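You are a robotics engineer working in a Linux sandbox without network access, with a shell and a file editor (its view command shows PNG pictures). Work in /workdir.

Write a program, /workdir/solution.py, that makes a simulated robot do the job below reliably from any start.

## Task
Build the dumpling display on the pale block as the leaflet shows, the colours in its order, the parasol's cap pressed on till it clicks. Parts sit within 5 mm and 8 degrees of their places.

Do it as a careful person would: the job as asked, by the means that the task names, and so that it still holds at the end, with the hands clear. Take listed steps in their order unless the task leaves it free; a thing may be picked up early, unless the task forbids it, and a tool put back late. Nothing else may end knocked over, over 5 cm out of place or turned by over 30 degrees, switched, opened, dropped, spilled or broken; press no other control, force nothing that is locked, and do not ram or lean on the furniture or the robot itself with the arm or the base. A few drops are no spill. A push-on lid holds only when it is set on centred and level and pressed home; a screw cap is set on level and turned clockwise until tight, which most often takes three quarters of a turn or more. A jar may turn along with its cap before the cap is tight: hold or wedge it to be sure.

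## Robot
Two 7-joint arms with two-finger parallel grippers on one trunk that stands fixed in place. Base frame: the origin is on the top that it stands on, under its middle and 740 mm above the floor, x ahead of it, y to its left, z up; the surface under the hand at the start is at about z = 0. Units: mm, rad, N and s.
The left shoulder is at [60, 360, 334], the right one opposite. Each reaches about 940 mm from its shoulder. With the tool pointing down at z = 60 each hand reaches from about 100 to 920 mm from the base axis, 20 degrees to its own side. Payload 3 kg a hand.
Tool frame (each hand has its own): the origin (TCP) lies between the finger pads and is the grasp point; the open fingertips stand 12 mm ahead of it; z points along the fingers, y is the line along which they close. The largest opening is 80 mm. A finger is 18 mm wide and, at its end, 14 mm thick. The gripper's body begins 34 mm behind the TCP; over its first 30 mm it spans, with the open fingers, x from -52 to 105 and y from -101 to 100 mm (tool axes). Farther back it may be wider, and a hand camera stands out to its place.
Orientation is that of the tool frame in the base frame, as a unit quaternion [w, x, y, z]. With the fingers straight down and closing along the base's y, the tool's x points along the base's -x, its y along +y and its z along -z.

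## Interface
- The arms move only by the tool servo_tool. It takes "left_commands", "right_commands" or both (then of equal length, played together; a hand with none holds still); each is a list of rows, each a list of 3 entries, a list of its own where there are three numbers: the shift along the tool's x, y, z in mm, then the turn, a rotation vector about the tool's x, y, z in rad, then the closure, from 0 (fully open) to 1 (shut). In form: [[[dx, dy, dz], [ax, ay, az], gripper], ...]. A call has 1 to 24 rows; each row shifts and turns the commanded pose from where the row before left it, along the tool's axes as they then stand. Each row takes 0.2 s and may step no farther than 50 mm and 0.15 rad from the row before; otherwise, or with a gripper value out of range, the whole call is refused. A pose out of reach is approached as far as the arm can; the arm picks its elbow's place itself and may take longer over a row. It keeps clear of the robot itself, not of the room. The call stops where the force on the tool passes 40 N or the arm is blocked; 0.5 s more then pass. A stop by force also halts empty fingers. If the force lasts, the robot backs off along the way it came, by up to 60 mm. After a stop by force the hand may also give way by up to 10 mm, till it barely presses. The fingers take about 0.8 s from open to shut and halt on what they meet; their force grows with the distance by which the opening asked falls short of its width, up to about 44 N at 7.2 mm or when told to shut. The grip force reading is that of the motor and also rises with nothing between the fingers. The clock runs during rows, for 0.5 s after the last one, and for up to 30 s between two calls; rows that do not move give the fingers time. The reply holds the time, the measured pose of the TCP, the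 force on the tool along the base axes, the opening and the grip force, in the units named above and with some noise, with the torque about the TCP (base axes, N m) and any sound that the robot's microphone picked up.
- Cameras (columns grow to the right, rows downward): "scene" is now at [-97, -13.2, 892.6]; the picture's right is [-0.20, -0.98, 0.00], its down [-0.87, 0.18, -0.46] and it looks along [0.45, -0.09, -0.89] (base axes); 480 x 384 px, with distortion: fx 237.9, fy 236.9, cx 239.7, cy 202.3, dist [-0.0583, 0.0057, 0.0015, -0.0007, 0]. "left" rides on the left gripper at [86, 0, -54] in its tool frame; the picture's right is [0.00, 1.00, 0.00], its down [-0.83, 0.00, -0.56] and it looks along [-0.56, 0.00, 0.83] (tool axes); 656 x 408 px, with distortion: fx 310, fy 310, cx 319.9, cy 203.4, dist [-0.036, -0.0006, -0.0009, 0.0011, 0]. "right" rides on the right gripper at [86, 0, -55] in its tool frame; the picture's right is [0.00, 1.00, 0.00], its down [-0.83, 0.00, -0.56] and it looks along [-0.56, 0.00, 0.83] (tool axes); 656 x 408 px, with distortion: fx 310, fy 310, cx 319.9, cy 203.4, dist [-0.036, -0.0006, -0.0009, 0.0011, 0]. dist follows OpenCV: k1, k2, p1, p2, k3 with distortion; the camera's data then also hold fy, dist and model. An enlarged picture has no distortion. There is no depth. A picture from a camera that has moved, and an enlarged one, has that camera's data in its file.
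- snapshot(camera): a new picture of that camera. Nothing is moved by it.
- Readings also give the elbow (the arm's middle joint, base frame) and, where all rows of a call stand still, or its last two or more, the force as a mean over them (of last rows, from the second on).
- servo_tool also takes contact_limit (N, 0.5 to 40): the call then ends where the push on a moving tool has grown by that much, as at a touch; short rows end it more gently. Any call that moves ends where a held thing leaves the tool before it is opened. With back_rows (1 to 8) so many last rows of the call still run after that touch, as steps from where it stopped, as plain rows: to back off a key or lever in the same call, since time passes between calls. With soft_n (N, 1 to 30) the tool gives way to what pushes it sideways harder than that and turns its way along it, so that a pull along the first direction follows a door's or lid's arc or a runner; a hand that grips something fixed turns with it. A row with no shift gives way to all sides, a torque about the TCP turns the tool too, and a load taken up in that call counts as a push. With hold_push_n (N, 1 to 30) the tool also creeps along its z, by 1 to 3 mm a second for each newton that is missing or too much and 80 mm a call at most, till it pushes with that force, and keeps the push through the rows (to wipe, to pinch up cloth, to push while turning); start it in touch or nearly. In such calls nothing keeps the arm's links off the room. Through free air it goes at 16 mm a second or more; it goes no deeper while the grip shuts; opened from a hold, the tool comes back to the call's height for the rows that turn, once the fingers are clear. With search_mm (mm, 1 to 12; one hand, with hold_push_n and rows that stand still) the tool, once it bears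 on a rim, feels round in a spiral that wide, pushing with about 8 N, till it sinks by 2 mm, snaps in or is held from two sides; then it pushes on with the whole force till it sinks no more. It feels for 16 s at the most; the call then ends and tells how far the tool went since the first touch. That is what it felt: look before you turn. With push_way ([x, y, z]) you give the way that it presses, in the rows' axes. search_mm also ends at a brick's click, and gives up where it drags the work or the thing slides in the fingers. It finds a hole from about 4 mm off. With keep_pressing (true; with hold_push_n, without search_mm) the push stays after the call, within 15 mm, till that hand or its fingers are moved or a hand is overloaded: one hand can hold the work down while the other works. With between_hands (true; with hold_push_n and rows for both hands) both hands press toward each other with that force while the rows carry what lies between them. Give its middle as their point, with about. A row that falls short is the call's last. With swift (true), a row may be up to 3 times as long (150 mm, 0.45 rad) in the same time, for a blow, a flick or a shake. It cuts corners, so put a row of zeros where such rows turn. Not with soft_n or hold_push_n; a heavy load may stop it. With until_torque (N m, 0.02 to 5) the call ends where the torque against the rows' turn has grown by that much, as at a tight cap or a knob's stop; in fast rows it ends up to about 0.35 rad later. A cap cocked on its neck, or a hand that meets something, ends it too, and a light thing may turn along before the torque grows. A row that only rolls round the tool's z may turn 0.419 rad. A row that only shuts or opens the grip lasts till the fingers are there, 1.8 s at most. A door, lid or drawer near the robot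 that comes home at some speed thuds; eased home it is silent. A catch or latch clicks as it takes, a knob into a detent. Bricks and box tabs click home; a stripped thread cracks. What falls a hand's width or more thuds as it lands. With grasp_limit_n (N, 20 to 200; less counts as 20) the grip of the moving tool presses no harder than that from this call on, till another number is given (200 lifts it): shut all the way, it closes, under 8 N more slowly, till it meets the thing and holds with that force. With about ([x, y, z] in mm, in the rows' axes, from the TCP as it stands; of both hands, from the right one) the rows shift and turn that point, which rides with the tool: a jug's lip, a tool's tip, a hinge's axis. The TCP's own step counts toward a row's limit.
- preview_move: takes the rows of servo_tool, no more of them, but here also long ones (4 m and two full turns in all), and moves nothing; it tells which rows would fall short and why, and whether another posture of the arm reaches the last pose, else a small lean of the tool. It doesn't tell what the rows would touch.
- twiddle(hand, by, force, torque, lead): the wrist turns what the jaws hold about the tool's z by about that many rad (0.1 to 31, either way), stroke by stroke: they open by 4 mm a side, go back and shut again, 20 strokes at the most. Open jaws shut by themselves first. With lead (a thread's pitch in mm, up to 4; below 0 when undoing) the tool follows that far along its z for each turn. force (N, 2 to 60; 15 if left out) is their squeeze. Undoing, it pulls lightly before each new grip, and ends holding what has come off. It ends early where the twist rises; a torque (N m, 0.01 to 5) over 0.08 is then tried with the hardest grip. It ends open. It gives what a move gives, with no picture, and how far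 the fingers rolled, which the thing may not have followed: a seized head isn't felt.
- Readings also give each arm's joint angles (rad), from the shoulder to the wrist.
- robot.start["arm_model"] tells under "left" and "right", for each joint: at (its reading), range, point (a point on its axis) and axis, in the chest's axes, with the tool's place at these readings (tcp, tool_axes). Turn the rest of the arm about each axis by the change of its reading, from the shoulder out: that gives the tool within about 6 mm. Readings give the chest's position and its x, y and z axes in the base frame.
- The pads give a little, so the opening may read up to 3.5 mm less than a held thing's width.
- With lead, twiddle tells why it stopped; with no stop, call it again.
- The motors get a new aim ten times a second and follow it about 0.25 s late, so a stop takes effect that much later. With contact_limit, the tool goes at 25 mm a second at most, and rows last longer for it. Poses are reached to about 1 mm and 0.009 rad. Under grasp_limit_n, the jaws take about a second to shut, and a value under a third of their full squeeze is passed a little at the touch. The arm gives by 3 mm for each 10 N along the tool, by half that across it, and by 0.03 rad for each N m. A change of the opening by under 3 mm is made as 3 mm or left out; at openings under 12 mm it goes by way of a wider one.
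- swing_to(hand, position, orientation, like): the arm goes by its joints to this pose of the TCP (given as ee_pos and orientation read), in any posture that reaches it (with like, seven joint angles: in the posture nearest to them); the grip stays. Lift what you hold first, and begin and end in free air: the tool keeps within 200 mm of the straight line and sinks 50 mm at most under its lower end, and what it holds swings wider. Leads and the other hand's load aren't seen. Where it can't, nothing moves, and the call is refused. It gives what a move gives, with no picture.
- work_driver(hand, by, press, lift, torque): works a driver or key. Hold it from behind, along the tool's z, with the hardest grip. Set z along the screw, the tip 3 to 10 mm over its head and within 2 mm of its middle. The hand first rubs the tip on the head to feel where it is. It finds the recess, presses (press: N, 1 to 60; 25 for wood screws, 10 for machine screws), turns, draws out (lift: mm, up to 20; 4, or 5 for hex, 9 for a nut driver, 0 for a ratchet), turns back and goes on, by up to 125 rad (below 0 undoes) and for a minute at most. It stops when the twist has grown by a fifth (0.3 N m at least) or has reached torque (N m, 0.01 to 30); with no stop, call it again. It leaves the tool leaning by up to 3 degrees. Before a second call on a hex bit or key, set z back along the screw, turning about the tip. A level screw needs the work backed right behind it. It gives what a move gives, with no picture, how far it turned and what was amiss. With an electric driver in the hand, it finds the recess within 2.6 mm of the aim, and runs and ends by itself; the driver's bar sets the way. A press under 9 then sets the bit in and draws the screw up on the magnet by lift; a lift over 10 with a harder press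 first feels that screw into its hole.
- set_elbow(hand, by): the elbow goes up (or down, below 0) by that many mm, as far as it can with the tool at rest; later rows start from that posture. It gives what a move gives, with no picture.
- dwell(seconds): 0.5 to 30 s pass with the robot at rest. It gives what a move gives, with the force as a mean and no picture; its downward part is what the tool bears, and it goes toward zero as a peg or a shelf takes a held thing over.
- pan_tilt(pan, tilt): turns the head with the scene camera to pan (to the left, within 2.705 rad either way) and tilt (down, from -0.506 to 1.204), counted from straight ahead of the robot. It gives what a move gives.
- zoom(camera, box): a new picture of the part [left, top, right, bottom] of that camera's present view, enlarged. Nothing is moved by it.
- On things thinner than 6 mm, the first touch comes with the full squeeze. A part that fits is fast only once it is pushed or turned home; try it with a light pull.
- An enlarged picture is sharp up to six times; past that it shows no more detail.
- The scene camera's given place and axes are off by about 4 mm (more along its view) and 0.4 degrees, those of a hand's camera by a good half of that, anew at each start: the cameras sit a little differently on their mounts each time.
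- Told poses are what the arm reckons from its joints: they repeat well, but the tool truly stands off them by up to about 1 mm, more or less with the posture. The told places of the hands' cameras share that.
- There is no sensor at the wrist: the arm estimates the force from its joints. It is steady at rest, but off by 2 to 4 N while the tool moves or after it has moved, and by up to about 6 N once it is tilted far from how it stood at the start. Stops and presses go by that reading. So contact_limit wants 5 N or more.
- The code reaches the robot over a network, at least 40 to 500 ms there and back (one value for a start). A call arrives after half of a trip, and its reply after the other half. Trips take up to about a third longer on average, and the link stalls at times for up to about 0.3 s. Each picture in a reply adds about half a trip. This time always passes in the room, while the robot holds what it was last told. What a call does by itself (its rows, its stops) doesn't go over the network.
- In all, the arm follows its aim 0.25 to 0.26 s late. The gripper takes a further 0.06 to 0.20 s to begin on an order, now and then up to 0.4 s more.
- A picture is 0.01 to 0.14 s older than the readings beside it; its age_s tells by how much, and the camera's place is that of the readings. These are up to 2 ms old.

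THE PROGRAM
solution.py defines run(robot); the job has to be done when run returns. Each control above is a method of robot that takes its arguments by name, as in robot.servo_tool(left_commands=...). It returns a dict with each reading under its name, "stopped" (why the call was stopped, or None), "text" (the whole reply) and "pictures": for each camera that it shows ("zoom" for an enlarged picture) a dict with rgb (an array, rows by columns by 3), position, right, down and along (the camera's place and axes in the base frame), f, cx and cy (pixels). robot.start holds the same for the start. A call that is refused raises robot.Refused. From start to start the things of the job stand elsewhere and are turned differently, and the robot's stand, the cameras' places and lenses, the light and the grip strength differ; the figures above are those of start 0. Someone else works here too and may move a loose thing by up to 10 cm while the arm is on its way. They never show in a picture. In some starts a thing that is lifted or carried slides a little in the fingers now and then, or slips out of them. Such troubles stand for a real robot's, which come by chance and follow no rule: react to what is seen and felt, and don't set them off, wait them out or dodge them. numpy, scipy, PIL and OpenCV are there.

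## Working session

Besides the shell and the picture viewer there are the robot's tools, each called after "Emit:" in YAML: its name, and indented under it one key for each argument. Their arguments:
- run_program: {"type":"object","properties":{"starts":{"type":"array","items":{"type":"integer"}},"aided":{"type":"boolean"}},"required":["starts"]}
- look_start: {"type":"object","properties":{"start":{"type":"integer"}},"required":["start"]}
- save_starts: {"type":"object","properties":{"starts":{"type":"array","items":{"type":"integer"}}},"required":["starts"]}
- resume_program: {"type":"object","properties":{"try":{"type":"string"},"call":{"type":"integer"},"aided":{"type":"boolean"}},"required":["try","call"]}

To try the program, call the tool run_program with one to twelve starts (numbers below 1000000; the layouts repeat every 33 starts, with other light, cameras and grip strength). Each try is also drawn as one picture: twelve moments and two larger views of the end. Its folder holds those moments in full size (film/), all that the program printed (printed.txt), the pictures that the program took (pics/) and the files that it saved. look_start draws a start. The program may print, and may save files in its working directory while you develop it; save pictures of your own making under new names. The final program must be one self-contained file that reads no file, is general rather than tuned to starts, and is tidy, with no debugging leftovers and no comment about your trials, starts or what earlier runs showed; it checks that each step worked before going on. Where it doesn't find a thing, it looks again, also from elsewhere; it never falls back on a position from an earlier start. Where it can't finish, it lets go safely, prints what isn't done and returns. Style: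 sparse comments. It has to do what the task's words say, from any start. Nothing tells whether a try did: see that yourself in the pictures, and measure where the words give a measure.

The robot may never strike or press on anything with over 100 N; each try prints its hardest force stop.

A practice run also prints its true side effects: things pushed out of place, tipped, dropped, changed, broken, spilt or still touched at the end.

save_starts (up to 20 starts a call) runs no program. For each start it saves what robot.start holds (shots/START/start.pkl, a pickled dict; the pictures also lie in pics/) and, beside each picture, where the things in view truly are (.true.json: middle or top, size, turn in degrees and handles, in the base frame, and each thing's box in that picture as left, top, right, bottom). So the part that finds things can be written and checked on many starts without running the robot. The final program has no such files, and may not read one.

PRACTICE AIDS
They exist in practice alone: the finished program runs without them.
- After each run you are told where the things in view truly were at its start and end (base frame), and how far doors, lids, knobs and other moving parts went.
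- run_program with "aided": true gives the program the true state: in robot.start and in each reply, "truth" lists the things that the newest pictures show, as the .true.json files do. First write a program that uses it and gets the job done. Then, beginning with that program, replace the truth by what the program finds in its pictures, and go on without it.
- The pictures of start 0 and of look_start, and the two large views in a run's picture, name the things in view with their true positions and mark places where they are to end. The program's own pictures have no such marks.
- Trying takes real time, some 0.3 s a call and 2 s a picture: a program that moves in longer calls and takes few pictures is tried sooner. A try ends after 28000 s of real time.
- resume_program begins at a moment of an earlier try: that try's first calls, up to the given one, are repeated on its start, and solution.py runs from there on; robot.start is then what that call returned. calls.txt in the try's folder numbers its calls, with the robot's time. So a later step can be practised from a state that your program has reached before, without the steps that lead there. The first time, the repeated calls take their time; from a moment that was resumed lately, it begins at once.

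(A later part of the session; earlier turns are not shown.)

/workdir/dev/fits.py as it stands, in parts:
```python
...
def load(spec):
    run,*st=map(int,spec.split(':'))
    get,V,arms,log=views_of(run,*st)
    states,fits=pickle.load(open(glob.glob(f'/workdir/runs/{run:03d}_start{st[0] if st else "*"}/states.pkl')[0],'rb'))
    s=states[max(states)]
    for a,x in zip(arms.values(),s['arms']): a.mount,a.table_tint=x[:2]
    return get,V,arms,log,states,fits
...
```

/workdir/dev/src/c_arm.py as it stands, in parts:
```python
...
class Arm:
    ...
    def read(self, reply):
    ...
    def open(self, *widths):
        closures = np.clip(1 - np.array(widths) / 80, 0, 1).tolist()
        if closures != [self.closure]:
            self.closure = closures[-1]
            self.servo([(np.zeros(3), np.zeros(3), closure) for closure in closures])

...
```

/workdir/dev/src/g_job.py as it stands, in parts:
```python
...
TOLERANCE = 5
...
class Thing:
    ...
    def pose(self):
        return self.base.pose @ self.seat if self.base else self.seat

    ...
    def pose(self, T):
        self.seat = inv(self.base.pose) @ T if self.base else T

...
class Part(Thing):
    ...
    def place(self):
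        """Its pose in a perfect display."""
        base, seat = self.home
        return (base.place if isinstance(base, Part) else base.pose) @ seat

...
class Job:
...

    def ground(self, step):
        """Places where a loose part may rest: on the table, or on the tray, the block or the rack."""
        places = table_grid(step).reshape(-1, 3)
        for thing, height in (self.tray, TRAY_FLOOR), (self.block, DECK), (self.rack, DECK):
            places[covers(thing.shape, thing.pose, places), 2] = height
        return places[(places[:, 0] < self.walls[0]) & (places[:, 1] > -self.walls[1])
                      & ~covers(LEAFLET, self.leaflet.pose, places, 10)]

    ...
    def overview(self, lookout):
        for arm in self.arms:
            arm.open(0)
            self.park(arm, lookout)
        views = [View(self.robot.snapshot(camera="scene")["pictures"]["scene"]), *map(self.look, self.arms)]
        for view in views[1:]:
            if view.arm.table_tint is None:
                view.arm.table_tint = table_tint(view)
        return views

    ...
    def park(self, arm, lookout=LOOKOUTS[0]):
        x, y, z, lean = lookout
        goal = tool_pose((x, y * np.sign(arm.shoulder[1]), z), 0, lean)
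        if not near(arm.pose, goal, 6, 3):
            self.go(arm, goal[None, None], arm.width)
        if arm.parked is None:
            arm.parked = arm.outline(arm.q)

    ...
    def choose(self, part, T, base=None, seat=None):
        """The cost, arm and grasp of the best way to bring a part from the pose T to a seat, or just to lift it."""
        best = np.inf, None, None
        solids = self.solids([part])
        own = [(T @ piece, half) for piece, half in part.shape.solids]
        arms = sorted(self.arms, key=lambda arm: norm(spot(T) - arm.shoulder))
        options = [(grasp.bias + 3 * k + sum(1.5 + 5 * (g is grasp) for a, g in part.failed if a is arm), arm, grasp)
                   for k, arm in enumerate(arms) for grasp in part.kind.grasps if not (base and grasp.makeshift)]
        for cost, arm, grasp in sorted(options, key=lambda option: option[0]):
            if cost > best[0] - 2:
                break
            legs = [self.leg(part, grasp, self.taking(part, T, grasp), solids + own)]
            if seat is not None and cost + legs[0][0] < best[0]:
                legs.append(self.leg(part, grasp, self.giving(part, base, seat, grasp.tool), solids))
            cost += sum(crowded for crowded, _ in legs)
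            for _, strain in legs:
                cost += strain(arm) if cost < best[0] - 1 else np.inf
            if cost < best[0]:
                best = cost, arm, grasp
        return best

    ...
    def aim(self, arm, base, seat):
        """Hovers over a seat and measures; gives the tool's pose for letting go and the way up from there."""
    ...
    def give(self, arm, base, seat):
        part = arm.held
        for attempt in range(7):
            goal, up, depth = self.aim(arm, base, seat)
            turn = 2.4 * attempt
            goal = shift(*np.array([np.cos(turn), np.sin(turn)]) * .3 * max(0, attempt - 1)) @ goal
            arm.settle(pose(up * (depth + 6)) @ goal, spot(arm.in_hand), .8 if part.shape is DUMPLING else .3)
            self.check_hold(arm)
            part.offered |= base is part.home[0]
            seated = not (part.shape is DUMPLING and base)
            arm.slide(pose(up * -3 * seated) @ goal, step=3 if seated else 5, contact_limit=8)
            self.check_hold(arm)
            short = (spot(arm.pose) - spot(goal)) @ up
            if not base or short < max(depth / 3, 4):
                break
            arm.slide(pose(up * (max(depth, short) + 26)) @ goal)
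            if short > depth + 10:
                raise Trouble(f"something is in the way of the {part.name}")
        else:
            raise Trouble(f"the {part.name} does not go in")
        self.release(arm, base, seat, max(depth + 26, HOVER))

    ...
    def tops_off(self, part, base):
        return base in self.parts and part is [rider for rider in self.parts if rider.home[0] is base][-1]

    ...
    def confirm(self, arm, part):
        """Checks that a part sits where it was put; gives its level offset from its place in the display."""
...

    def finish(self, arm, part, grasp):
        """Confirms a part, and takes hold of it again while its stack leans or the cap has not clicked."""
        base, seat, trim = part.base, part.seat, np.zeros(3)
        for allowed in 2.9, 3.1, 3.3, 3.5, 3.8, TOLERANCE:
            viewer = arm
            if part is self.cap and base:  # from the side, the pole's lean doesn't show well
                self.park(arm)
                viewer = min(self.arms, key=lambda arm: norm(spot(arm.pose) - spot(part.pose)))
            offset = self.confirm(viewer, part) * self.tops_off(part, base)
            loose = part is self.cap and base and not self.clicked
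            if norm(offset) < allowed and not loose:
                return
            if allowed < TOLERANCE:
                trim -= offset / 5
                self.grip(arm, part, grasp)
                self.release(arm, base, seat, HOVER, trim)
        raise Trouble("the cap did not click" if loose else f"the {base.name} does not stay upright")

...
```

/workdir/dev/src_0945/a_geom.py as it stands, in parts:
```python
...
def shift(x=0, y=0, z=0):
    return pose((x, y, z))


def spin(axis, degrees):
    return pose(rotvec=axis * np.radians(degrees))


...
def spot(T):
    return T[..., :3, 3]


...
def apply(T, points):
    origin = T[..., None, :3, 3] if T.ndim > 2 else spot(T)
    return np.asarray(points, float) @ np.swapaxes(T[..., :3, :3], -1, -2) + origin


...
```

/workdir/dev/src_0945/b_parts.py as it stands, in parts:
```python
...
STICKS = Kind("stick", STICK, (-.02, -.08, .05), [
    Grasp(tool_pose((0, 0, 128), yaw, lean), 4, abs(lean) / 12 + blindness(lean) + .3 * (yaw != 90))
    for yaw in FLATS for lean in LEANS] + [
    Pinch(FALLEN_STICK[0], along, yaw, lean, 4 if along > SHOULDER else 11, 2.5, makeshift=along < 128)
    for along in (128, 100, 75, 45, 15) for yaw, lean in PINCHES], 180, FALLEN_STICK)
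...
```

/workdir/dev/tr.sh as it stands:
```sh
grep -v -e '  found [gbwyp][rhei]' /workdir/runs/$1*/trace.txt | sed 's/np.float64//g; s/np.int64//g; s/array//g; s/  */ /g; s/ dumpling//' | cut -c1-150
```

View /workdir/runs/053_start208/film.png

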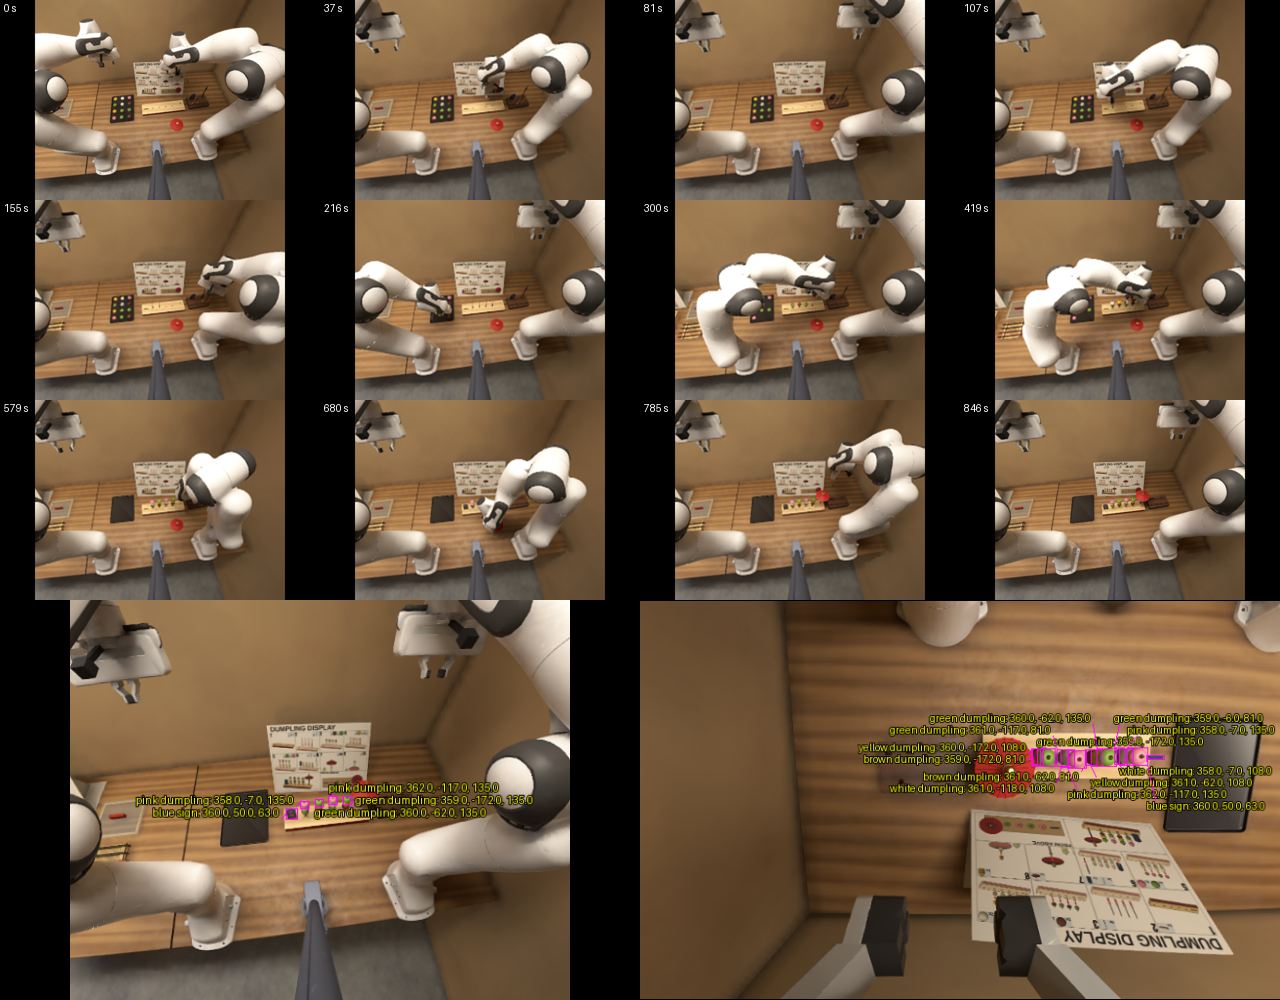

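```bash
cd /workdir; awk '$1>=426 && $1<=458' runs/053_start208/trace.txt | cut -c1-170; echo; awk '$1>=349 && $1<=414' runs/053_start206/trace.txt | cut -c1-170; cat dev/tops.py
```

```text
426 702s    fit block 0.42 d [0. 0. 0.] [ 0.  0. -0.]
426 702s    fit pole 0.58 d [ 0.4 -1.  -0. ] [-0.4 -0.1 -0. ]
426 702s    fit canopy 0.55 d [ 0.3 -0.3  0.2] [-0.4 -0.4  0. ]
426 702s    beside 1.6 [ 1.6 -0.   0. ] base [-0.   0.6]
426 702s INSTALL 19 cap
426 702s  take cap right [   7.9    0.    14.    -0.  -105.    -0. ] at [ 644.6 -377.1    8. ]
430 710s    fit cap 0.88 d [-7.8 -0.3  0.3] [0.  0.  0.2]
430 710s    fit cap 0.55 d [-8.4  4.8  0.2] [-0.  -0.   0.3]
430 710s    fit cap 0.88 d [-7.8 -0.3  0.3] [0.  0.  0.2]
432 712s    fit cap 0.87 d [-0.3 -0.4 -0. ] [0.  0.  0.1]
432 712s    fit cap 0.53 d [-0.9  4.5  0. ] [0.  0.  0.2]
432 712s    fit cap 0.87 d [-0.3 -0.4 -0. ] [0.  0.  0.1]
433 716s    slide 9  off [-0.1 -0.1  0.2] F [-0.6, -1.8, 1.0] w 28.6 
436 720s   !! grip the fingers did not get the cap
436 720s SURVEY 1
443 728s    fit block 0.96 d [-4.2  1.4  0. ] [ 0.   0.  -0.2]
443 728s    fit block 0.95 d [ 4.6 -2.  -0. ] [ 0.   0.  -0.4]
443 728s    fit block 0.95 d [0. 0. 0.] [ 0.  0. -0.]
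443 728s    fit block 0.96 d [ 8.7 -2.9 -0. ] [ 0.   0.  -0.2]
443 728s  fixtures block [361.8 -96.4 -89.9] leaflet [ 601.7 -100.1   -5.1] tray [405.2 254.1 -90.9] rack [ 385.4 -406.8  -88. ] (np.float64(763.9822069884503), np.int64(
444 728s   found cap (array([ 548.6, -400.4,    8. ]), array([-0.7,  0.7,  0. ]))
444 728s  take cap right [-3.5  8.9 10.  87.8 23.5 23.5] at [ 548.6 -400.4    8. ]
447 748s    fit cap 0.86 d [ 2.8 -1.   0.1] [ 0.  -0.   0.2]
447 748s    fit cap 0.45 d [ 3.  -1.2  0.2] [-0.  -0.  -0.3]
447 748s    fit cap 0.86 d [ 2.8 -1.   0.1] [ 0.  -0.   0.2]
448 752s    slide 9  off [-0.9  0.1  0.5] F [-0.4, -1.3, -0.6] w 32.0 
449 754s  took w 19.4 inhand [ -2.  -10.    9.9 -87.5 -23.5 -23.9]
450 755s  give cap None
452 787s   !! swing the right arm was stopped on its way
452 787s   !! give the right arm was stopped on its way
452 787s  give cap None
452 787s   !! give the cap slipped out
452 787s SURVEY 1
458 793s    fit block 0.95 d [-4.6  1.5 -0. ] [ 0.   0.  -0.3]
458 793s    fit block 0.94 d [3.5 0.7 0. ] [ 0.   0.  -0.3]
458 793s    fit block 0.95 d [ 0.  -0.1  0. ] [ 0.  0. -0.]
458 793s    fit block 0.93 d [ 8.1 -0.6  0. ] [ 0.   0.  -0.1]
458 793s  fixtures block [361.8 -96.4 -89.9] leaflet [601.1 -98.2  -4.9] tray [413.6 254.8 -90.3] rack [ 384.4 -404.6  -87.7] (np.float64(763.9822069884503), np.int64(696

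349 540s    fit block 0.77 d [-0.3  0.1 -0.1] [0.  0.  0.1]
349 540s    fit stick 0.72 d [-1.3  0.4 -0.1] [ 0.1 -0.3  0. ]
349 540s    fit green dumpling 0.88 d [ 0.1 -0.1 -0.8] [ 0.2 -0.1  0. ]
349 540s    beside 1.6 [-1.6  0.1 -0. ] base [-0.1 -0.8]
349 540s INSTALL 16 sign
350 545s  take sign right [ -8.   0.  66.   0. 165.   0.] at [ 472.  -385.8   17.3]
354 552s    fit rack 0.62 d [-1.3 -0.3 -0.4] [ 0.   0.  -0.1]
354 552s    fit sign 0.85 d [-0.3  0.2  0. ] [ 0.4 -0.1  0.7]
355 555s    slide 9  off [ 0.4 -0.1 -0.1] F [0.3, 0.9, 1.9] w 25.5 
356 556s  took w 5.3 inhand [   9.1   -0.    65.7    0.  -165.2   -0. ]
358 558s    fit rack 0.68 d [-0.3 -0.1  0.1] [0.  0.  0.1]
359 560s    drawn [0.8, 2.8, 0.3]
359 560s  give sign block
363 574s    held d [-1.8  0.3  0.1] [-0.  -0.4 -0.2]
365 576s    fit block 0.87 d [ 0.1 -0.2  0. ] [ 0.   0.  -0.1]
366 578s    settled [-0.2  0.1  0. ]
367 579s    slide 8 STOP off [-0.1  0.3 14.2] F [0.6, 2.0, 2.8] w 5.3 
370 581s    held d [-0.  -0.1  0. ] [0.1 0.  0.1]
372 583s    fit block 0.87 d [ 0.1 -0.  -0.1] [0. 0. 0.]
376 587s    settled [-0.3 -0.2 -0.1]
377 589s    slide 8 STOP off [-0.4 -0.  13.9] F [1.0, 0.4, 0.4] w 5.3 
380 590s    held d [0. 0. 0.] [-0.   0.1  0.1]
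382 592s    fit block 0.87 d [-0.2  0.1 -0.1] [ 0.  0. -0.]
386 596s    settled [-0.3  0.5 -0.1]
387 598s    slide 8 STOP off [-0.2  0.4 14.6] F [1.0, 0.9, 2.9] w 5.3 
390 600s    held d [-0. -0.  0.] [ 0.   0.  -0.1]
392 601s    fit block 0.87 d [0.1 0.1 0.1] [0. 0. 0.]
394 604s    settled [-0.2  0.2  0.2]
395 605s    slide 8 STOP off [ 0.2  0.2 15.1] F [-0.1, 1.4, 2.3] w 5.3 
398 607s    held d [ 0.  -0.1  0. ] [0.1 0.  0.1]
400 608s    fit block 0.87 d [ 0.  -0.   0.1] [ 0.  0. -0.]
401 610s    settled [-0.1 -0.3 -0.1]
402 612s    slide 8 STOP off [ 0.4  0.6 14.7] F [-0.2, 1.8, 2.9] w 5.3 
405 613s    held d [ 0.  0. -0.] [-0.   0.   0.1]
407 615s    fit block 0.88 d [-0.1 -0.1 -0. ] [ 0.  0. -0.]
410 618s    settled [0.2 0.2 0.2]
411 621s    slide 8 STOP off [0.  0.1 2.5] F [-1.6, 1.8, 1.4] w 5.3 
414 624s    fit block 0.97 d [ 0.2 -0.1 -0.1] [ 0.  0. -0.]
414 624s    fit sign 0.89 d [ 0.5  0.6 -0.1] [ 0.1 -0.1  0.3]
414 624s    beside 0.7 [ 0.4  0.5 -0. ] base [0. 0.]
414 624s INSTALL 17 pole
414 624s  take pole right [  0.   0. 168.   0. 180.   0.] at [ 464.9 -478.     8.9]
# python3 - RUN [START] < dev/tops.py : true x offsets of the top dumplings over time
import sys,glob,pickle,numpy as np
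for d in sorted(glob.glob(f'/workdir/runs/{int(sys.argv[1]):03d}_start{sys.argv[2] if len(sys.argv)>2 else "*"}')):
    s0,log=pickle.load(open(d+'/log.pkl','rb'))[:2]; H={}
    for i,l in enumerate(log):
        for t in l[2].get('truth',[]) if isinstance(l[2],dict) else []:
            c=t['centre']
            if 'dumpling' in t['name'] and abs(c[2]-135)<2:
                x=c[0]-min((210,310,360),key=lambda b:abs(b-c[0])); k=min(H,key=lambda y:abs(y-c[1]),default=999); k=k if abs(k-c[1])<12 else c[1]
                h=H.setdefault(k,[])
                if abs(x)<12 and (not h or h[-1][1]!=x): h.append((i+1,x))
    print(d[-3:],' | '.join(' '.join(f'{i}:{x:.0f}' for i,x in h) for h in H.values()))
```

```bash
cd /workdir; cat > /tmp/sg.py <<'EOF'
import glob,re,pickle,numpy as np
for d in sorted(glob.glob('runs/0[345]*_start*')):
    if int(d[5:8])<39: continue
    try: L=open(d+'/trace.txt').read().splitlines()
    except: continue
    on=False; out=[]; 
    for l in L:
        if 'take sign' in l: g=l.split('take sign')[1].split('at')[0]; g=re.sub(r'\s+',' ',g); out=[]; on=True; held=None; sett=[]
        elif on and 'held d' in l and held is None: held=re.sub(r'\s+',' ',l.split('held d')[1])
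        elif on and 'slide 8' in l: out.append(float(re.findall(r'-?\d+\.?\d*',l.split('off')[1])[2]))
        elif on and ('beside' in l or '!!' in l):
            print(d[5:].replace('_start','/'),g,len(out),held, re.sub(r'\s+',' ',l.split('beside')[1].split('base')[0]) if 'beside' in l else l[-30:]); on=False
EOF
python3 - < /tmp/sg.py; python3 - <<'EOF'
import pickle
log=pickle.load(open('/workdir/runs/053_start208/log.pkl','rb'))[1]
for k in (433,434,435,449,450,451):
    l=log[k]; print(k+1,l[0],l[2].get('t'),l[2].get('stopped'),l[2].get('right_gripper_width'),l[2].get('right_ee_pos'),l[2].get('heard'))
EOF
```

```text
039/33  right [ -8. 0. 74. 173.9 -0. 46.6]  1  [ 1. 0.4 -0.2] [-0.1 0.5 0.2]  0.2 
039/35  right [ -8. 0. 66. 0. 165. 0.]  2  [-0.7 0. 0.1] [-0. 0. 0.]  1.0 
039/38  right [ -8. 0. 66. 0. 135. 0.]  1  [-0.9 0.9 0.3] [ 0. -0.3 0.2]  0.2 
039/42  right [ 13. 0. 80. 0. 165. 0.]  2  [ 0.2 0.3 -0.1] [-0.1 0.3 0.1]  1.0 
039/43  right [ -8. 0. 66. 0. 165. 0.]  3  [-0.7 -0.1 -0.5] [ 0.1 0. -0.2]  0.7 
039/44  left [ -8. 0. 66. 0. 150. 0.]  1  [-0.7 0.5 0.4] [ 0.1 -0.1 0.1]  0.7 
039/49  right [ -8. 0. 66. 0. 165. 0.]  1  [-1. -0.2 0.2] [ 0. -0.1 -0.1]  0.8 
045/34  right [ -8. 0. 74. 173.9 -0. 46.6]  1  [ 0.1 0.2 -0.2] [-0.3 -0. -0. ]  0.2 
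045/37  left [ -8. 0. 66. 0. 158. 0.]  1  [-1. 0.4 0.2] [ 0. -0.3 -0.2]  0.8 
045/39  left [ -8. 0. 66. 0. 158. 0.]  1  [-1.3 -0.2 0.1] [ 0.2 -0.2 -0.1]  0.6 
045/41  right [ -8. 0. 66. 0. 165. 0.]  2  [-1. 0.1 -0.1] [ 0.3 -0.2 -0.5]  1.1 
045/47  left [ -8. 0. 66. 0. 158. 0.]  1  [-1.8 0. 0.7] [ 0.2 -0.4 -0. ]  0.5 
045/50  right [ -8. 0. 66. 0. 150. 0.]  2  [-1.7 0.6 0.8] [ 0.1 -0.4 -0.2]  0.8 
045/88  right [ -8. 0. 74. 173.9 -0. 46.6]  1  [ 1.1 0.3 -0.2] [0.2 0.4 0.3]  0.4 
046/56  left [ -8. 0. 66. 0. 158. 0.]  1  [-0.4 -0.1 -0.9] [-0.2 -0. 0. ]  0.9 
046/57  right [ -8. 0. 66. 0. 158. 0.]  1  [-0.8 -0. 0.4] [ 0. -0.1 0.1]  0.7 
046/60  right [ -8. 0. 74. 173.9 -0. 46.6]  1  [ 0.7 0.6 -0. ] [-0.5 0.5 0.4]  0.2 
046/61  left [ -8. 0. 66. 0. 158. 0.]  1  [-0.7 0.4 0.1] [-0. -0.2 0.1]  0.4 
046/62  right [ -8. 0. 66. 0. 135. 0.]  1  [ 0.1 0.4 -1.2] [-0.1 -0.1 0.2]  0.3 
046/63  right [ -8. 0. 66. 0. 150. 0.]  1  [-0.5 -0.1 -0.9] [ 0. 0.1 -0.3]  0.8 
046/64  left [ -8. 0. 66. 0. 158. 0.]  1  [-0.1 -0.4 0.3] [0.4 0. 0. ]  1.1 
049/102  right [ 0. 0. 66. 100.8 -100.8 41.8]  0 None DROP at [ 411.3 -234.4  133.2]
049/102  left [ 0. 13.9 62.5 46.7 -46.7 80.9]  0 None e fingers did not get the sign
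049/119  right [ 0. 0. 66. 100.8 -100.8 41.8]  0 None !! DROP at [398.8  12.6 128.8]
050/102  right [ 0. 0. 66. 100.8 -100.8 41.8]  0 None DROP at [ 411.1 -233.3  133.4]
050/102  right [ 0. 0. 66. 100.8 100.8 -41.8]  0 None p the sign is not where it was
050/102  right [ 0. 0. 66. -100.8 -100.8 -41.8]  0 None rip no room for the right hand
050/102  right [ -0. 13.6 71.4 104.1 104.1 -37.9]  0 None p the sign is not where it was
050/119  right [ 0. 0. 66. 100.8 -100.8 41.8]  0 None !! DROP at [398.   13.  127.8]
050/119  left [ -0. 12.9 67.8 80.2 -80.2 61.5]  1  [0.2 0.2 2.2] [0.1 1.9 0.1]  213.2 [-169.6 -129.1 -0. ] 
050/119  left [ -0. 12.9 67.8 80.2 -80.2 61.5]  1  [-1.5 0.3 5.5] [-0. 3.5 0. ]  0.4 [-0.3 -0.3 -0. ] 
050/98  right [ -8. 0. 66. 0. 180. 0.]  0 None DROP at [ 392.  -144.2  171.3]
050/98  right [ 0. 0. 66. 100.8 -100.8 41.8]  1  [-0.8 0.8 -0.1] [ 0.1 -0.3 -0.2]  0.5 [ 0.4 0.3 -0. ] 
051/132  right [ -8. 0. 66. 0. 135. 0.]  2  [-1.3 0.5 0.9] [ 0.3 -0.2 -0.1]  0.5 [ 0.4 0.3 -0. ] 
051/135  right [ -8. 0. 66. 0. 158. 0.]  1  [-1.6 -0. 0.6] [ 0. -0.4 -0.1]  0.9 [-0.2 0.9 -0. ] 
051/137  right [ -8. 0. 66. 0. 135. 0.]  2  [-0.4 0.1 -0.5] [-0.1 -0.4 -0. ]  0.2 [ 0. 0.2 -0. ] 
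051/143  left [ -8. 0. 66. 0. 150. 0.]  1  [-1.4 0.4 0.7] [-0.7 1.6 -0.2]  1.2 [ 0.4 1.1 -0. ] 
051/149  right [ -8. 0. 66. 0. 150. 0.]  2  [-1.8 0.5 0.7] [ 0.1 -0.4 0.1]  1.1 [ 0.8 0.7 -0. ] 
051/152  right [ 8. 0. 80. 173.9 -0. 46.6]  1  [ 0.2 0. -0.7] [-0.4 -0.3 0.4]  0.4 [ 0.3 -0.3 -0. ] 
051/162  right [ -8. 0. 66. 0. 150. 0.]  1  [-1.5 0.1 0.4] [ 0.2 -0.3 -0.1]  0.8 [-0.1 0.8 -0. ] 
051/164  left [ -8. 0. 66. 0. 158. 0.]  1  [ 0.3 -0. -0.5] [-0.1 0.1 -0. ]  0.7 [-0. 0.7 -0. ] 
052/167  right [ -8. 0. 66. 0. 165. 0.]  1  [-0.9 -0.2 -0.1] [ 0.1 -0.2 -0.4]  0.6 [ 0. 0.6 -0. ] 
052/171  left [ -8. 0. 66. 0. 158. 0.]  1  [-1.3 -0.5 0.3] [ 0.2 -0.4 0.1]  0.9 [-0. 0.9 -0. ] 
052/172  right [ -8. 0. 74. 173.9 -0. 46.6]  1  [ 0.3 0.3 -0.1] [-0.1 -0.1 -0.1]  0.4 [ 0.2 0.4 -0. ] 
052/174  right [ 13. 0. 80. 0. 165. 0.]  1  [ 0.8 -0.6 -0.2] [0.9 0.5 0.1]  0.7 [ 0. 0.7 -0. ] 
052/177  left [ -8. 0. 66. 0. 158. 0.]  2  [-1.6 -0.1 0.5] [-0.1 -0.3 -0.2]  0.7 [ 0.1 0.7 -0. ] 
052/178  left [ -8. 0. 66. 0. 158. 0.]  0 None !! DROP at [391.  -13.  171.4]
052/178  right [ -0. 14. 70.5 97.5 97.5 -45.5]  1  [-0.3 0.4 0.5] [0. 0.1 0.5]  1.1 [-0.5 1. -0. ] 
052/181  right [ -8. 0. 66. 0. 165. 0.]  1  [-0.2 0.3 0.1] [-0.1 -0. -0.4]  0.4 [ 0.1 0.4 -0. ] 
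052/184  left [ -8. 0. 66. 0. 165. 0.]  0 None !! DROP at [404.3 -29.3 170.2]
052/184  right [ -0. 13.6 71.4 104.1 104.1 -37.9]  1  [-0.6 -0.1 0.7] [ 0.4 0.2 -0.3]  0.8 [ 0.4 0.7 -0. ] 
053/199  right [ -8. 0. 74. 173.9 -0. 46.6]  1  [ 0.4 0.2 -0.4] [ 0.2 0.3 -0.2]  0.5 [ 0.2 0.5 -0. ] 
053/200  right [ -8. 0. 66. 0. 165. 0.]  3  [-1. -0.3 0.9] [-0. -0.3 -0.3]  0.7 [ 0.2 0.7 -0. ] 
053/202  left [ -8. 0. 66. 0. 158. 0.]  1  [ 0.5 0. -0.6] [-0.5 0.2 0. ]  0.3 [-0.1 0.3 -0. ] 
053/204  left [ -8. 0. 66. 0. 158. 0.]  1  [-1. 0.5 0.3] [-0.2 -0.2 0. ]  1.0 [ 0.2 1. -0. ] 
053/205  right [ -8. 0. 74. 173.9 -0. 46.6]  1  [ 0.5 0.2 -0.5] [-0.2 0. 0.2]  0.4 [-0.4 -0.2 -0. ] 
053/206  right [ -8. 0. 66. 0. 165. 0.]  6  [-1.8 0.3 0.1] [-0. -0.4 -0.2]  0.7 [ 0.4 0.5 -0. ] 
053/207  right [ 13. 0. 80. 0. 165. 0.]  3  [-0.6 -0. -0.1] [-0.1 0. -0.1]  1.0 [ 0.3 1. -0. ] 
053/208  right [ -8. 0. 66. 0. 165. 0.]  2  [-1.3 0.4 0.8] [ 0.1 -0.5 -0.1]  0.9 [ 0.1 0.9 -0. ] 
434 servo_tool 717.6 None 0.0 [638.0, -391.9, 16.4] None
435 servo_tool 719.0 None 27.9 [638.0, -391.9, 16.3] None
436 servo_tool 720.3 None 27.9 [637.8, -391.0, 71.7] None
450 servo_tool 755.4 None 19.4 [542.7, -395.3, 73.1] None
451 swing_to 785.5 stopped (right hand): the held thing left the tool; the commanded pose is now the measured one 0.0 [543.1, -396.1, 183.4] thud
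452 swing_to 786.8 None 0.0 [542.6, -394.9, 73.4] None
```

```bash
cd /workdir; cat > /tmp/sg2.py <<'EOF'
import glob,re,pickle,numpy as np
R={}
for d in sorted(glob.glob('runs/0[345]*_start*')):
    if int(d[5:8])<45: continue
    try: L=open(d+'/trace.txt').read().splitlines()
    except: continue
    on=False
    for l in L:
        if 'take sign' in l: g=l.split('take sign')[1].split('at')[0]; g=re.sub(r'\s+',' ',g); out=[]; on=True
        elif on and 'slide 8' in l:
            o=np.array(list(map(float,re.findall(r'-?\d+\.?\d*',l.split('off')[1])[:3]))); a=len(out)
            o[:2]+=np.array([np.cos(2.4*a),np.sin(2.4*a)])*.3*max(0,a-1); out.append(o)
        elif on and ('beside' in l or '!!' in l):
            on=False
            if len(out)>1: print(d[5:].replace('_start','/'),g,' '.join(f'({o[0]:.1f},{o[1]:.1f}){"ok" if o[2]<5 else "x"}' for o in out))
            elif out: R.setdefault(g,[]).append(out[0][:2])
for g,v in R.items(): print(g,' '.join(f'({o[0]:.1f},{o[1]:.1f})' for o in v))
EOF
python3 - < /tmp/sg2.py
```

```text
045/41  right [ -8. 0. 66. 0. 165. 0.]  (0.0,0.2)x (0.8,0.2)ok
045/50  right [ -8. 0. 66. 0. 150. 0.]  (0.0,0.5)x (0.0,-0.5)ok
051/132  right [ -8. 0. 66. 0. 135. 0.]  (0.4,-0.6)x (0.2,0.1)ok
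051/137  right [ -8. 0. 66. 0. 135. 0.]  (-0.4,0.7)x (-0.2,0.3)ok
051/149  right [ -8. 0. 66. 0. 150. 0.]  (-0.4,0.4)x (0.4,0.0)ok
052/177  left [ -8. 0. 66. 0. 158. 0.]  (0.7,-1.0)x (-0.2,-0.7)ok
053/200  right [ -8. 0. 66. 0. 165. 0.]  (-0.3,0.5)x (0.0,0.3)x (0.3,-0.2)ok
053/206  right [ -8. 0. 66. 0. 165. 0.]  (-0.1,0.3)x (-0.4,0.0)x (-0.2,0.1)x (0.6,0.7)x (-0.5,0.4)x (1.0,-0.5)ok
053/207  right [ 13. 0. 80. 0. 165. 0.]  (0.3,0.6)x (0.4,0.2)x (0.4,0.2)ok
053/208  right [ -8. 0. 66. 0. 165. 0.]  (0.4,0.2)x (0.2,0.0)ok
 right [ -8. 0. 74. 173.9 -0. 46.6]  (-0.3,0.5) (0.3,0.2) (0.0,0.3) (0.4,0.8) (0.0,0.4) (0.2,0.2)
 left [ -8. 0. 66. 0. 158. 0.]  (0.3,-0.6) (0.3,-0.5) (0.3,-0.7) (0.4,-0.2) (0.3,-0.2) (0.1,-0.8) (0.2,-0.2) (0.0,0.2) (0.1,-1.1) (0.4,0.2)
 right [ -8. 0. 66. 0. 158. 0.]  (-0.2,0.2) (-0.2,0.1)
 right [ -8. 0. 66. 0. 135. 0.]  (0.4,-0.2)
 right [ -8. 0. 66. 0. 150. 0.]  (0.2,-0.1) (0.1,-0.4)
 left [ -0. 12.9 67.8 80.2 -80.2 61.5]  (0.2,-0.4) (-0.1,-0.2)
 right [ 0. 0. 66. 100.8 -100.8 41.8]  (0.4,0.4)
 left [ -8. 0. 66. 0. 150. 0.]  (-0.1,-1.2)
 right [ 8. 0. 80. 173.9 -0. 46.6]  (0.3,0.1)
 right [ -8. 0. 66. 0. 165. 0.]  (0.3,0.0) (0.0,0.4)
 right [ 13. 0. 80. 0. 165. 0.]  (-0.1,0.5)
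 right [ -0. 14. 70.5 97.5 97.5 -45.5]  (0.2,1.1)
 right [ -0. 13.6 71.4 104.1 104.1 -37.9]  (0.0,0.4)
```

```bash
cd /workdir; awk '$1>=428 && $1<=480' runs/053_start199/trace.txt | grep -v "slide" | cut -c1-150; grep -n mounts runs/053_start199/trace.txt
```

```text
428 736s    fit block 0.42 d [0. 0. 0.] [ 0.  0. -0.]
428 736s    fit pole 0.58 d [ 0.4  0.4 -0.4] [ 0.3  0.4 -0.1]
429 737s    settled [ 0.1 -0.   0.2]
436 751s    fit block 0.90 d [1.1 1.8 0. ] [ 0.   0.  -0.1]
436 751s    fit pole 0.70 d [0.3 1.2 0.1] [ 1.  -0.   0.2]
436 751s    fit cap 0.97 d [-0.  -0.   0.1] [-0.1  0.   0. ]
436 751s    beside 1.9 [ 0.1 -1.9  0. ] base [0.6 0. ]
437 751s    fit block 0.93 d [ 0.4 -1.5  0.1] [ 0.   0.  -0.1]
437 751s    fit stick 0.74 d [-1.7 -1.  -0. ] [-0.2  0.  -0.1]
437 751s    fit pink dumpling 0.93 d [-0.2 -0.2 -0.2] [ 0.1 -0.3  0. ]
437 751s    beside 4.4 [-4.4 -0.  -0. ] base [-0.1 -2.1]
438 751s    fit block 0.89 d [-0.   2.4  0.1] [ 0.  0. -0.]
438 751s    fit stick 0.70 d [-1.7 -0.8 -0.1] [-0.2  0.6 -0. ]
438 751s    fit pink dumpling 0.91 d [-0.2 -0.1 -0.1] [-0.3 -0.3 -0. ]
438 751s    beside 4.4 [-4.4 -0.1 -0. ] base [ 0.  -2.1]
438 751s INSTALL 12 pink dumpling
440 758s    fit block 0.89 d [-1.3 -0.  -0. ] [ 0.   0.  -0.2]
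440 758s    fit stick 0.71 d [-1.9 -3.1  0. ] [-0.1  0.9 -0.3]
440 758s    fit pink dumpling 0.92 d [-0.2 -1.1 -0.5] [-0.7 -0.3 -0. ]
441 758s    fit block 0.99 d [-0.1 -0.  -0. ] [ 0.  0. -0.]
441 758s    fit stick 0.62 d [-2.2 -4.2 -0. ] [-1.9  1.  -0.1]
441 758s    fit pink dumpling 0.90 d [-0.3 -0.7 -0. ] [ 0.2 -0.1  0. ]
441 758s    beside 5.3 [-4.1 -3.4 -0. ] base [ 0.9 -1.7]
441 758s  take pink dumpling left [ -0.   0.  21.   0. 180.   0.] at [356.4 143.  121.2]
443 761s    fit block 0.99 d [ 0.3  0.  -0. ] [0.  0.  0.2]
443 761s    fit stick 0.63 d [-2. -4.  0.] [-1.7  0.8 -0. ]
443 761s    fit pink dumpling 0.90 d [-0.3 -0.7 -0. ] [ 0.2 -0.2  0. ]
445 766s  took w 30.4 inhand [   0.2    0.    21.3    0.4 -179.8    0.2]
450 772s    fit block 0.99 d [ 0.3 -0.  -0. ] [ 0.  0. -0.]
450 772s    fit stick 0.66 d [-2.4 -4.4  0.1] [-1.1  1.3 -0.2]
450 772s    fit pink dumpling 0.90 d [-0.3 -0.9 -0.1] [ 0.3 -0.2 -0. ]
450 772s    beside 3.1 [ 0.1 -3.1 -0. ] base [0.6 0.4]
450 772s  take pink dumpling left [ -0.   0.  21.   0. 180.   0.] at [360.4 143.4 121.2]
452 774s    fit block 0.99 d [-0.1  0.   0.1] [ 0.  0. -0.]
452 774s    fit stick 0.65 d [-2.3 -4.4  0.1] [-1.7  1.   0. ]
452 774s    fit pink dumpling 0.91 d [-0.3 -0.7 -0. ] [ 0.4 -0.1 -0. ]
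454 780s  took w 30.4 inhand [ -0.3  -0.   20.7   0.5 179.6   0.2]
459 786s    fit block 0.99 d [-0.4  0.   0.1] [ 0.  0. -0.]
459 786s    fit stick 0.65 d [-2.2 -4.6  0.2] [-1.1  2.5  0.1]
459 786s    fit pink dumpling 0.92 d [-0.3 -0.8  0. ] [ 0.4 -0.2 -0. ]
459 786s    beside 4.3 [ 3.  -3.1 -0. ] base [0.6 1.8]
459 786s  take pink dumpling left [ -0.   0.  21.   0. 180.   0.] at [362.5 143.4 121.3]
461 788s    fit block 0.99 d [ 0.1 -0.  -0.1] [ 0.  0. -0.]
461 788s    fit stick 0.65 d [-1.9 -4.7  0.2] [-1.8  0.8  0.1]
461 788s    fit pink dumpling 0.90 d [-0.3 -0.9 -0.1] [ 0.4 -0.2 -0. ]
463 794s  took w 30.4 inhand [ -0.1  -0.   21.2  -0.4 179.6   0.1]
468 800s    fit block 0.99 d [ 0.4 -0.  -0.1] [0.  0.  0.1]
468 800s    fit stick 0.65 d [-2.3 -4.6  0.1] [-1.2  0.3  0.1]
468 800s    fit pink dumpling 0.91 d [-0.4 -0.9 -0.1] [ 0.3 -0.1  0. ]
468 800s    beside 3.8 [-1.9 -3.2 -0. ] base [ 0.7 -0.6]
468 800s  take pink dumpling left [ -0.   0.  21.   0. 180.   0.] at [358.6 143.4 121.2]
470 802s    fit block 0.99 d [-0.2 -0.   0. ] [ 0.   0.  -0.1]
470 802s    fit stick 0.60 d [-0.4 -0.5  0. ] [0.2 0.  0.1]
470 802s    fit pink dumpling 0.90 d [-0.1 -0.2 -0.1] [0.  0.1 0. ]
472 808s  took w 30.4 inhand [ -0.1  -0.   21.6   0.4 179.9   0.1]
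477 814s    fit block 0.99 d [-0.1  0.   0.1] [ 0.  0. -0.]
477 814s    fit stick 0.64 d [-1.8 -4.9  0.2] [-1.3  1.1  0.2]
477 814s    fit pink dumpling 0.90 d [-0.3 -0.9 -0. ] [ 0.2 -0.1 -0. ]
477 814s    beside 3.1 [ 0.2 -3.1 -0. ] base [0.6 0.4]
479 818s    fit block 0.95 d [ 1.5 -3.   0.1] [0.  0.  0.3]
479 818s    fit stick 0.72 d [-1.7  0.2  0. ] [ 0.1  0.4 -0.1]
479 818s    fit green dumpling 0.93 d [-0.1  0.  -0.2] [ 0.3 -0.4 -0. ]
479 818s    beside 0.7 [ 0.6 -0.3 -0. ] base [0.1 0.4]
480 818s    fit block 0.91 d [-0.4  2.8  0.1] [ 0.   0.  -0.2]
480 818s    fit stick 0.70 d [-1.5  0.4  0. ] [0.3 0.6 0. ]
480 818s    fit green dumpling 0.89 d [-0.1 -0.  -0.1] [-0.5 -0.3  0. ]
480 818s    beside 0.8 [ 0.6 -0.6 -0. ] base [0.3 0.4]
22:46 48s mounts [ 0.3  0.9  4.6  0.  -0.1  0.1] [-0.1 -0.   1.5 -0.  -0.1  0. ] block [359.9  55.1   0.1  -0.   -0.  -90. ]
```

```bash
cd /workdir; for s in 199 200 202 204 205 206 207 208; do echo "== $s"; awk '/INSTALL 19/{on=1} on&&/beside/{s=$0; sub(/.*beside/,"",s); sub(/base.*/,"",s); printf "%s;",s} on&&/INSTALL/{printf " I%s ",$4}' runs/053_start$s/trace.txt | sed 's/  */ /g; s/ -\?0\. *\]/]/g'; echo; done
```

```text
== 199
 I19 1.9 [ 0.1 -1.9] ; 4.4 [-4.4 -0.] ; 4.4 [-4.4 -0.1] ; I12 5.3 [-4.1 -3.4] ; 3.1 [ 0.1 -3.1] ; 4.3 [ 3. -3.1] ; 3.8 [-1.9 -3.2] ; 3.1 [ 0.2 -3.1] ; 0.7 [ 0.6 -0.3] ; 0.8 [ 0.6 -0.6] ; 0.3 [ 0.2 0.2] ; 2.8 [ 0.2 2.8] ; 0.7 [ 0.6 -0.4] ; 0.6 [ 0.6 -0.2] ; 0.8 [-0.2 -0.7] ; 1.5 [-0.3 -1.5] ;
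== 200
 I19 1.3 [ 0.3 -1.3] ; 0.9 [-0.7 -0.6] ; 0.8 [-0.7 -0.5] ; 2.2 [ 2.2 -0.2] ; 2.4 [ 2.3 -0.8] ; 3.3 [-3. -1.2] ; 3.0 [-3. -0.3] ; 1.0 [ 0.4 -0.9] ; 0.6 [ 0.5 -0.4] ; 1.4 [ 0.3 -1.3] ; 1.3 [ 0.2 -1.3] ;
== 202
 I19 0.9 [-0.6 -0.7] ; 2.5 [ 2.5 -0.] ; 2.3 [ 2.2 0.7] ; 2.9 [ 2.9 0.5] ; 2.6 [ 2.6 0.6] ; 4.5 [ 3.8 -2.3] ; 5.9 [ 3.6 -4.7] ; I14 3.1 [ 3. 0.3] ; 2.9 [-2.8 0.4] ; 0.7 [-0. -0.7] ; 1.0 [-0.5 0.9] ; 1.1 [-0.2 -1.1] ; 1.0 [-0.6 -0.8] ;
== 204
 I19 0.7 [0.7 0.1] ; 3.0 [-3. -0.4] ; 2.0 [-2. 0.3] ; 3.9 [-3.9 -0.1] ; 2.8 [-2.8 0.4] ; 3.8 [-3.5 -1.4] ; 5.3 [-2.4 -4.8] ; 3.0 [-2.8 -0.8] ; 1.8 [-1.8 -0.1] ; 0.6 [-0.5 -0.3] ; 0.8 [0.8 0.1] ;
== 205
 I19 0.9 [ 0.3 -0.9] ; 0.9 [-0.8 -0.3] ; 0.5 [-0.5 0.2] ; 2.9 [ 2.8 -0.7] ; 3.1 [ 3.1 -0.3] ; 1.2 [ 0.6 -1.] ; 2.5 [ 0.9 -2.3] ; 3.2 [ 3.2 -0.2] ; 3.5 [ 3.5 0.3] ; 0.8 [-0.3 -0.8] ; 0.9 [ 0.2 -0.9] ;
== 206
 I19 1.1 [-0.8 -0.7] ; 2.2 [ 2.2 -0.5] ; 2.7 [ 2.7 0.2] ; 1.5 [-1.2 -0.9] ; 0.6 [-0.6 -0.2] ; 0.2 [-0.2 -0.1] ; 0.8 [ 0.3 -0.7] ; 3.0 [-3. 0.4] ; 2.5 [-2.5 0.1] ; 1.1 [-0.8 -0.7] ; 1.2 [-0.9 -0.9] ;
== 207
 I19 1.5 [ 0.9 -1.1] ; 1.0 [-0.6 -0.7] ; 1.2 [-0.4 -1.1] ; 1.0 [-0.9 -0.4] ; 1.6 [-0.7 -1.5] ; 2.9 [ 2.9 -0.3] ; 3.0 [ 3. 0.4] ; 0.7 [-0.7 -0.2] ; 0.5 [-0.4 -0.1] ; 1.1 [ 0.8 -0.8] ; 1.5 [ 0.7 -1.3] ;
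== 208
 I19 0.7 [-0.6 -0.2] ; 2.2 [-2.2 0.] ; 3.6 [-3.5 0.8] ; 0.2 [-0.1 -0.1] ; 1.7 [-1.5 0.8] ; 3.6 [ 3. 2.] ; 1.6 [ 1.5 0.7] ; 1.9 [-0.5 1.8] ; 3.9 [-1.9 3.4] ; 0.7 [-0.7 -0.3] ; 0.9 [-0.8 -0.1] ;
```

```bash
cd /workdir; python3 - <<'EOF'
from dev.ed import *
rep(G,'''    def finish(self, arm, part, grasp):''','''    def confirm_from_afar(self, arm, part):
        """The same from a lookout, which is too far off to correct the block's pose from."""
        self.park(arm)
        block = self.block.pose
        try:
            return self.confirm(arm, part)
        finally:
            self.block.pose = block

    def finish(self, arm, part, grasp):''')
rep(G,'''            viewer = arm
            if part is self.cap and base:  # from the side, the pole's lean doesn't show well
                self.park(arm)
                viewer = min(self.arms, key=lambda arm: norm(spot(arm.pose) - spot(part.pose)))
            offset = self.confirm(viewer, part) * self.tops_off(part, base)
''','''            if part is self.cap and base:  # from the side, the pole's lean doesn't show well
                self.park(arm)
                offset = self.confirm_from_afar(min(self.arms, key=lambda arm: norm(spot(inv(arm.pose) @ part.pose))), part)
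            else:
                offset = self.confirm(arm, part) * self.tops_off(part, base)
''')
rep(G,'''                    for arm in self.arms:
                        self.park(arm)
                    aslant = min(norm(self.confirm(arm, part)) for arm in self.arms) > TOLERANCE - 1
                    if aslant and np.isfinite''','''                    for arm in self.arms:
                        self.park(arm)
                    offset = np.mean([self.confirm_from_afar(arm, part) for arm in self.arms], 0)
                    if part.base.kind is STICKS:  # it can only lean toward a flat side
                        offset = offset @ part.base.place[:3, 1]
                    if norm(offset) > TOLERANCE - 1.1 and np.isfinite''')
rep(G,'''        for attempt in range(7):
            goal, up, depth = self.aim(arm, base, seat)
            turn = 2.4 * attempt
            goal = shift(*np.array([np.cos(turn), np.sin(turn)]) * .3 * max(0, attempt - 1)) @ goal
''','''        for attempt in range(10):
            goal, up, depth = self.aim(arm, base, seat)
            goal = pose(apply(spin(Z, 137.5 * attempt), X * .5 * np.sqrt(max(0, attempt - 1)))) @ goal  # a spiral
''')
EOF
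grep -n "def confirm_from_afar" -A 32 dev/src/g_job.py | tail -24; awk 'length>125{print FILENAME": "FNR": "length}' dev/src/*.py
```

```text
613-    def finish(self, arm, part, grasp):
614-        """Confirms a part, and takes hold of it again while its stack leans or the cap has not clicked."""
615-        base, seat, trim = part.base, part.seat, np.zeros(3)
616-        for allowed in 2.9, 3.1, 3.3, 3.5, 3.8, TOLERANCE:
617-            if part is self.cap and base:  # from the side, the pole's lean doesn't show well
618-                self.park(arm)
619-                offset = self.confirm_from_afar(min(self.arms, key=lambda arm: norm(spot(inv(arm.pose) @ part.pose))), part)
620-            else:
621-                offset = self.confirm(arm, part) * self.tops_off(part, base)
622-            loose = part is self.cap and base and not self.clicked
623-            if norm(offset) < allowed and not loose:
624-                return
625-            if allowed < TOLERANCE:
626-                trim -= offset / 5
627-                self.grip(arm, part, grasp)
628-                self.release(arm, base, seat, HOVER, trim)
629-        raise Trouble("the cap did not click" if loose else f"the {base.name} does not stay upright")
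630-
631-    def move(self, part, base, seat):
632-        _, arm, grasp = self.choose(part, part.pose, base, seat)
633-        self.legs.clear()
634-        origin = part.base, part.seat
635-        try:
636-            if not arm:
```

```bash
cd /workdir; python3 - <<'EOF'
from dev.ed import *
rep(G,'''self.confirm_from_afar(min(self.arms, key=lambda arm: norm(spot(inv(arm.pose) @ part.pose))), part)''','''self.confirm_from_afar(self.nearest_arms(part.pose)[0], part)''')
rep(G,'''        arms = sorted(self.arms, key=lambda arm: norm(spot(T) - arm.shoulder))
''','')
rep(G,'''                   for k, arm in enumerate(arms) for grasp in part.kind.grasps if not (base and grasp.makeshift)]''',
'''                   for k, arm in enumerate(self.nearest_arms(T))
                   for grasp in part.kind.grasps if not (base and grasp.makeshift)]''')
rep(G,'''    def ground(self, step):''','''    def nearest_arms(self, T):
        return sorted(self.arms, key=lambda arm: norm(spot(T) - arm.shoulder))

    def ground(self, step):''')
EOF
awk 'length>120{print FILENAME": "FNR": "length": "$0}' dev/src/*.py | sed 's/dev.src.//'; python3 -m pyflakes --version 2>&1 | head -1
```

```text
b_parts.py: 66: 121: ROWS = [("green", "brown", "green", "brown"), ("white", "yellow", "white", "yellow"), ("pink", "green", "pink", "green")]
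b_parts.py: 79: 122:     rectangle(360, 96, DECK), rectangle(40.6, 6.6, DECK - 1.6, SIGN_SLOT[0, 3]), ring(4.3, DECK - 11.6) + spot(POLE_HOLE),
e_vision.py: 96: 122:         return offsets[pick[1]] + np.clip(shifted, -.5, .5), merit[pick] ** 2 / (merit[pick] ** 2 + (2 * self.grain) ** 2)
e_vision.py: 111: 123:             side, share = np.divmod(np.interp(np.arange(1.5, run[-1], max(3, run[-1] / 200)), run, np.arange(len(run))), 1)
e_vision.py: 223: 122:     fits = [(view, Outline(view, BLOCK, T, view.open_parts())) for view, (T, support) in zip(views, fits) if support > .4]
f_find.py: 36: 122:             inner, outer = view.sample(layers, view.project(places[:, None, None] + apply(spin(Z, yaw), probes)[:, None]))
g_job.py: 157: 123:         top_shows = thing.base is not self.block or in_sight(view, figure, T, behind, T[2, 3] + thing.shape.length - 30, 8)
g_job.py: 197: 121:                 tipped = [locate(sights, shape, spin(Y, turn) @ arm.in_hand, wide, frame) for turn in (-32, -18, 18, 32)]
g_job.py: 244: 121:                 views = [self.look(arm, np.vstack(part.hulls())) for arm in self.arms  # end on, it is like an empty slot
g_job.py: 294: 122:         """Where parts like this one may lie, the likeliest first: poses to try, and the views with the best one first."""
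g_job.py: 299: 121:             likely = scan(view, kind, changed(view, self.first_views[view.arm], ground) if part.slot else ground, behind)
g_job.py: 503: 121:         paths = pose(drifts.reshape(-1, 3)).reshape(9, 4, 4, 4) @ [arm.grasp.withdrawn(arm.pose, rise) for rise in rises]
g_job.py: 697: 124:         return min(((self.choose(part, T, *seat)[0] + 3 * k, seat) for k, seat in enumerate(seats)), key=lambda way: way[0])
python3.13: No module named pyflakes
```

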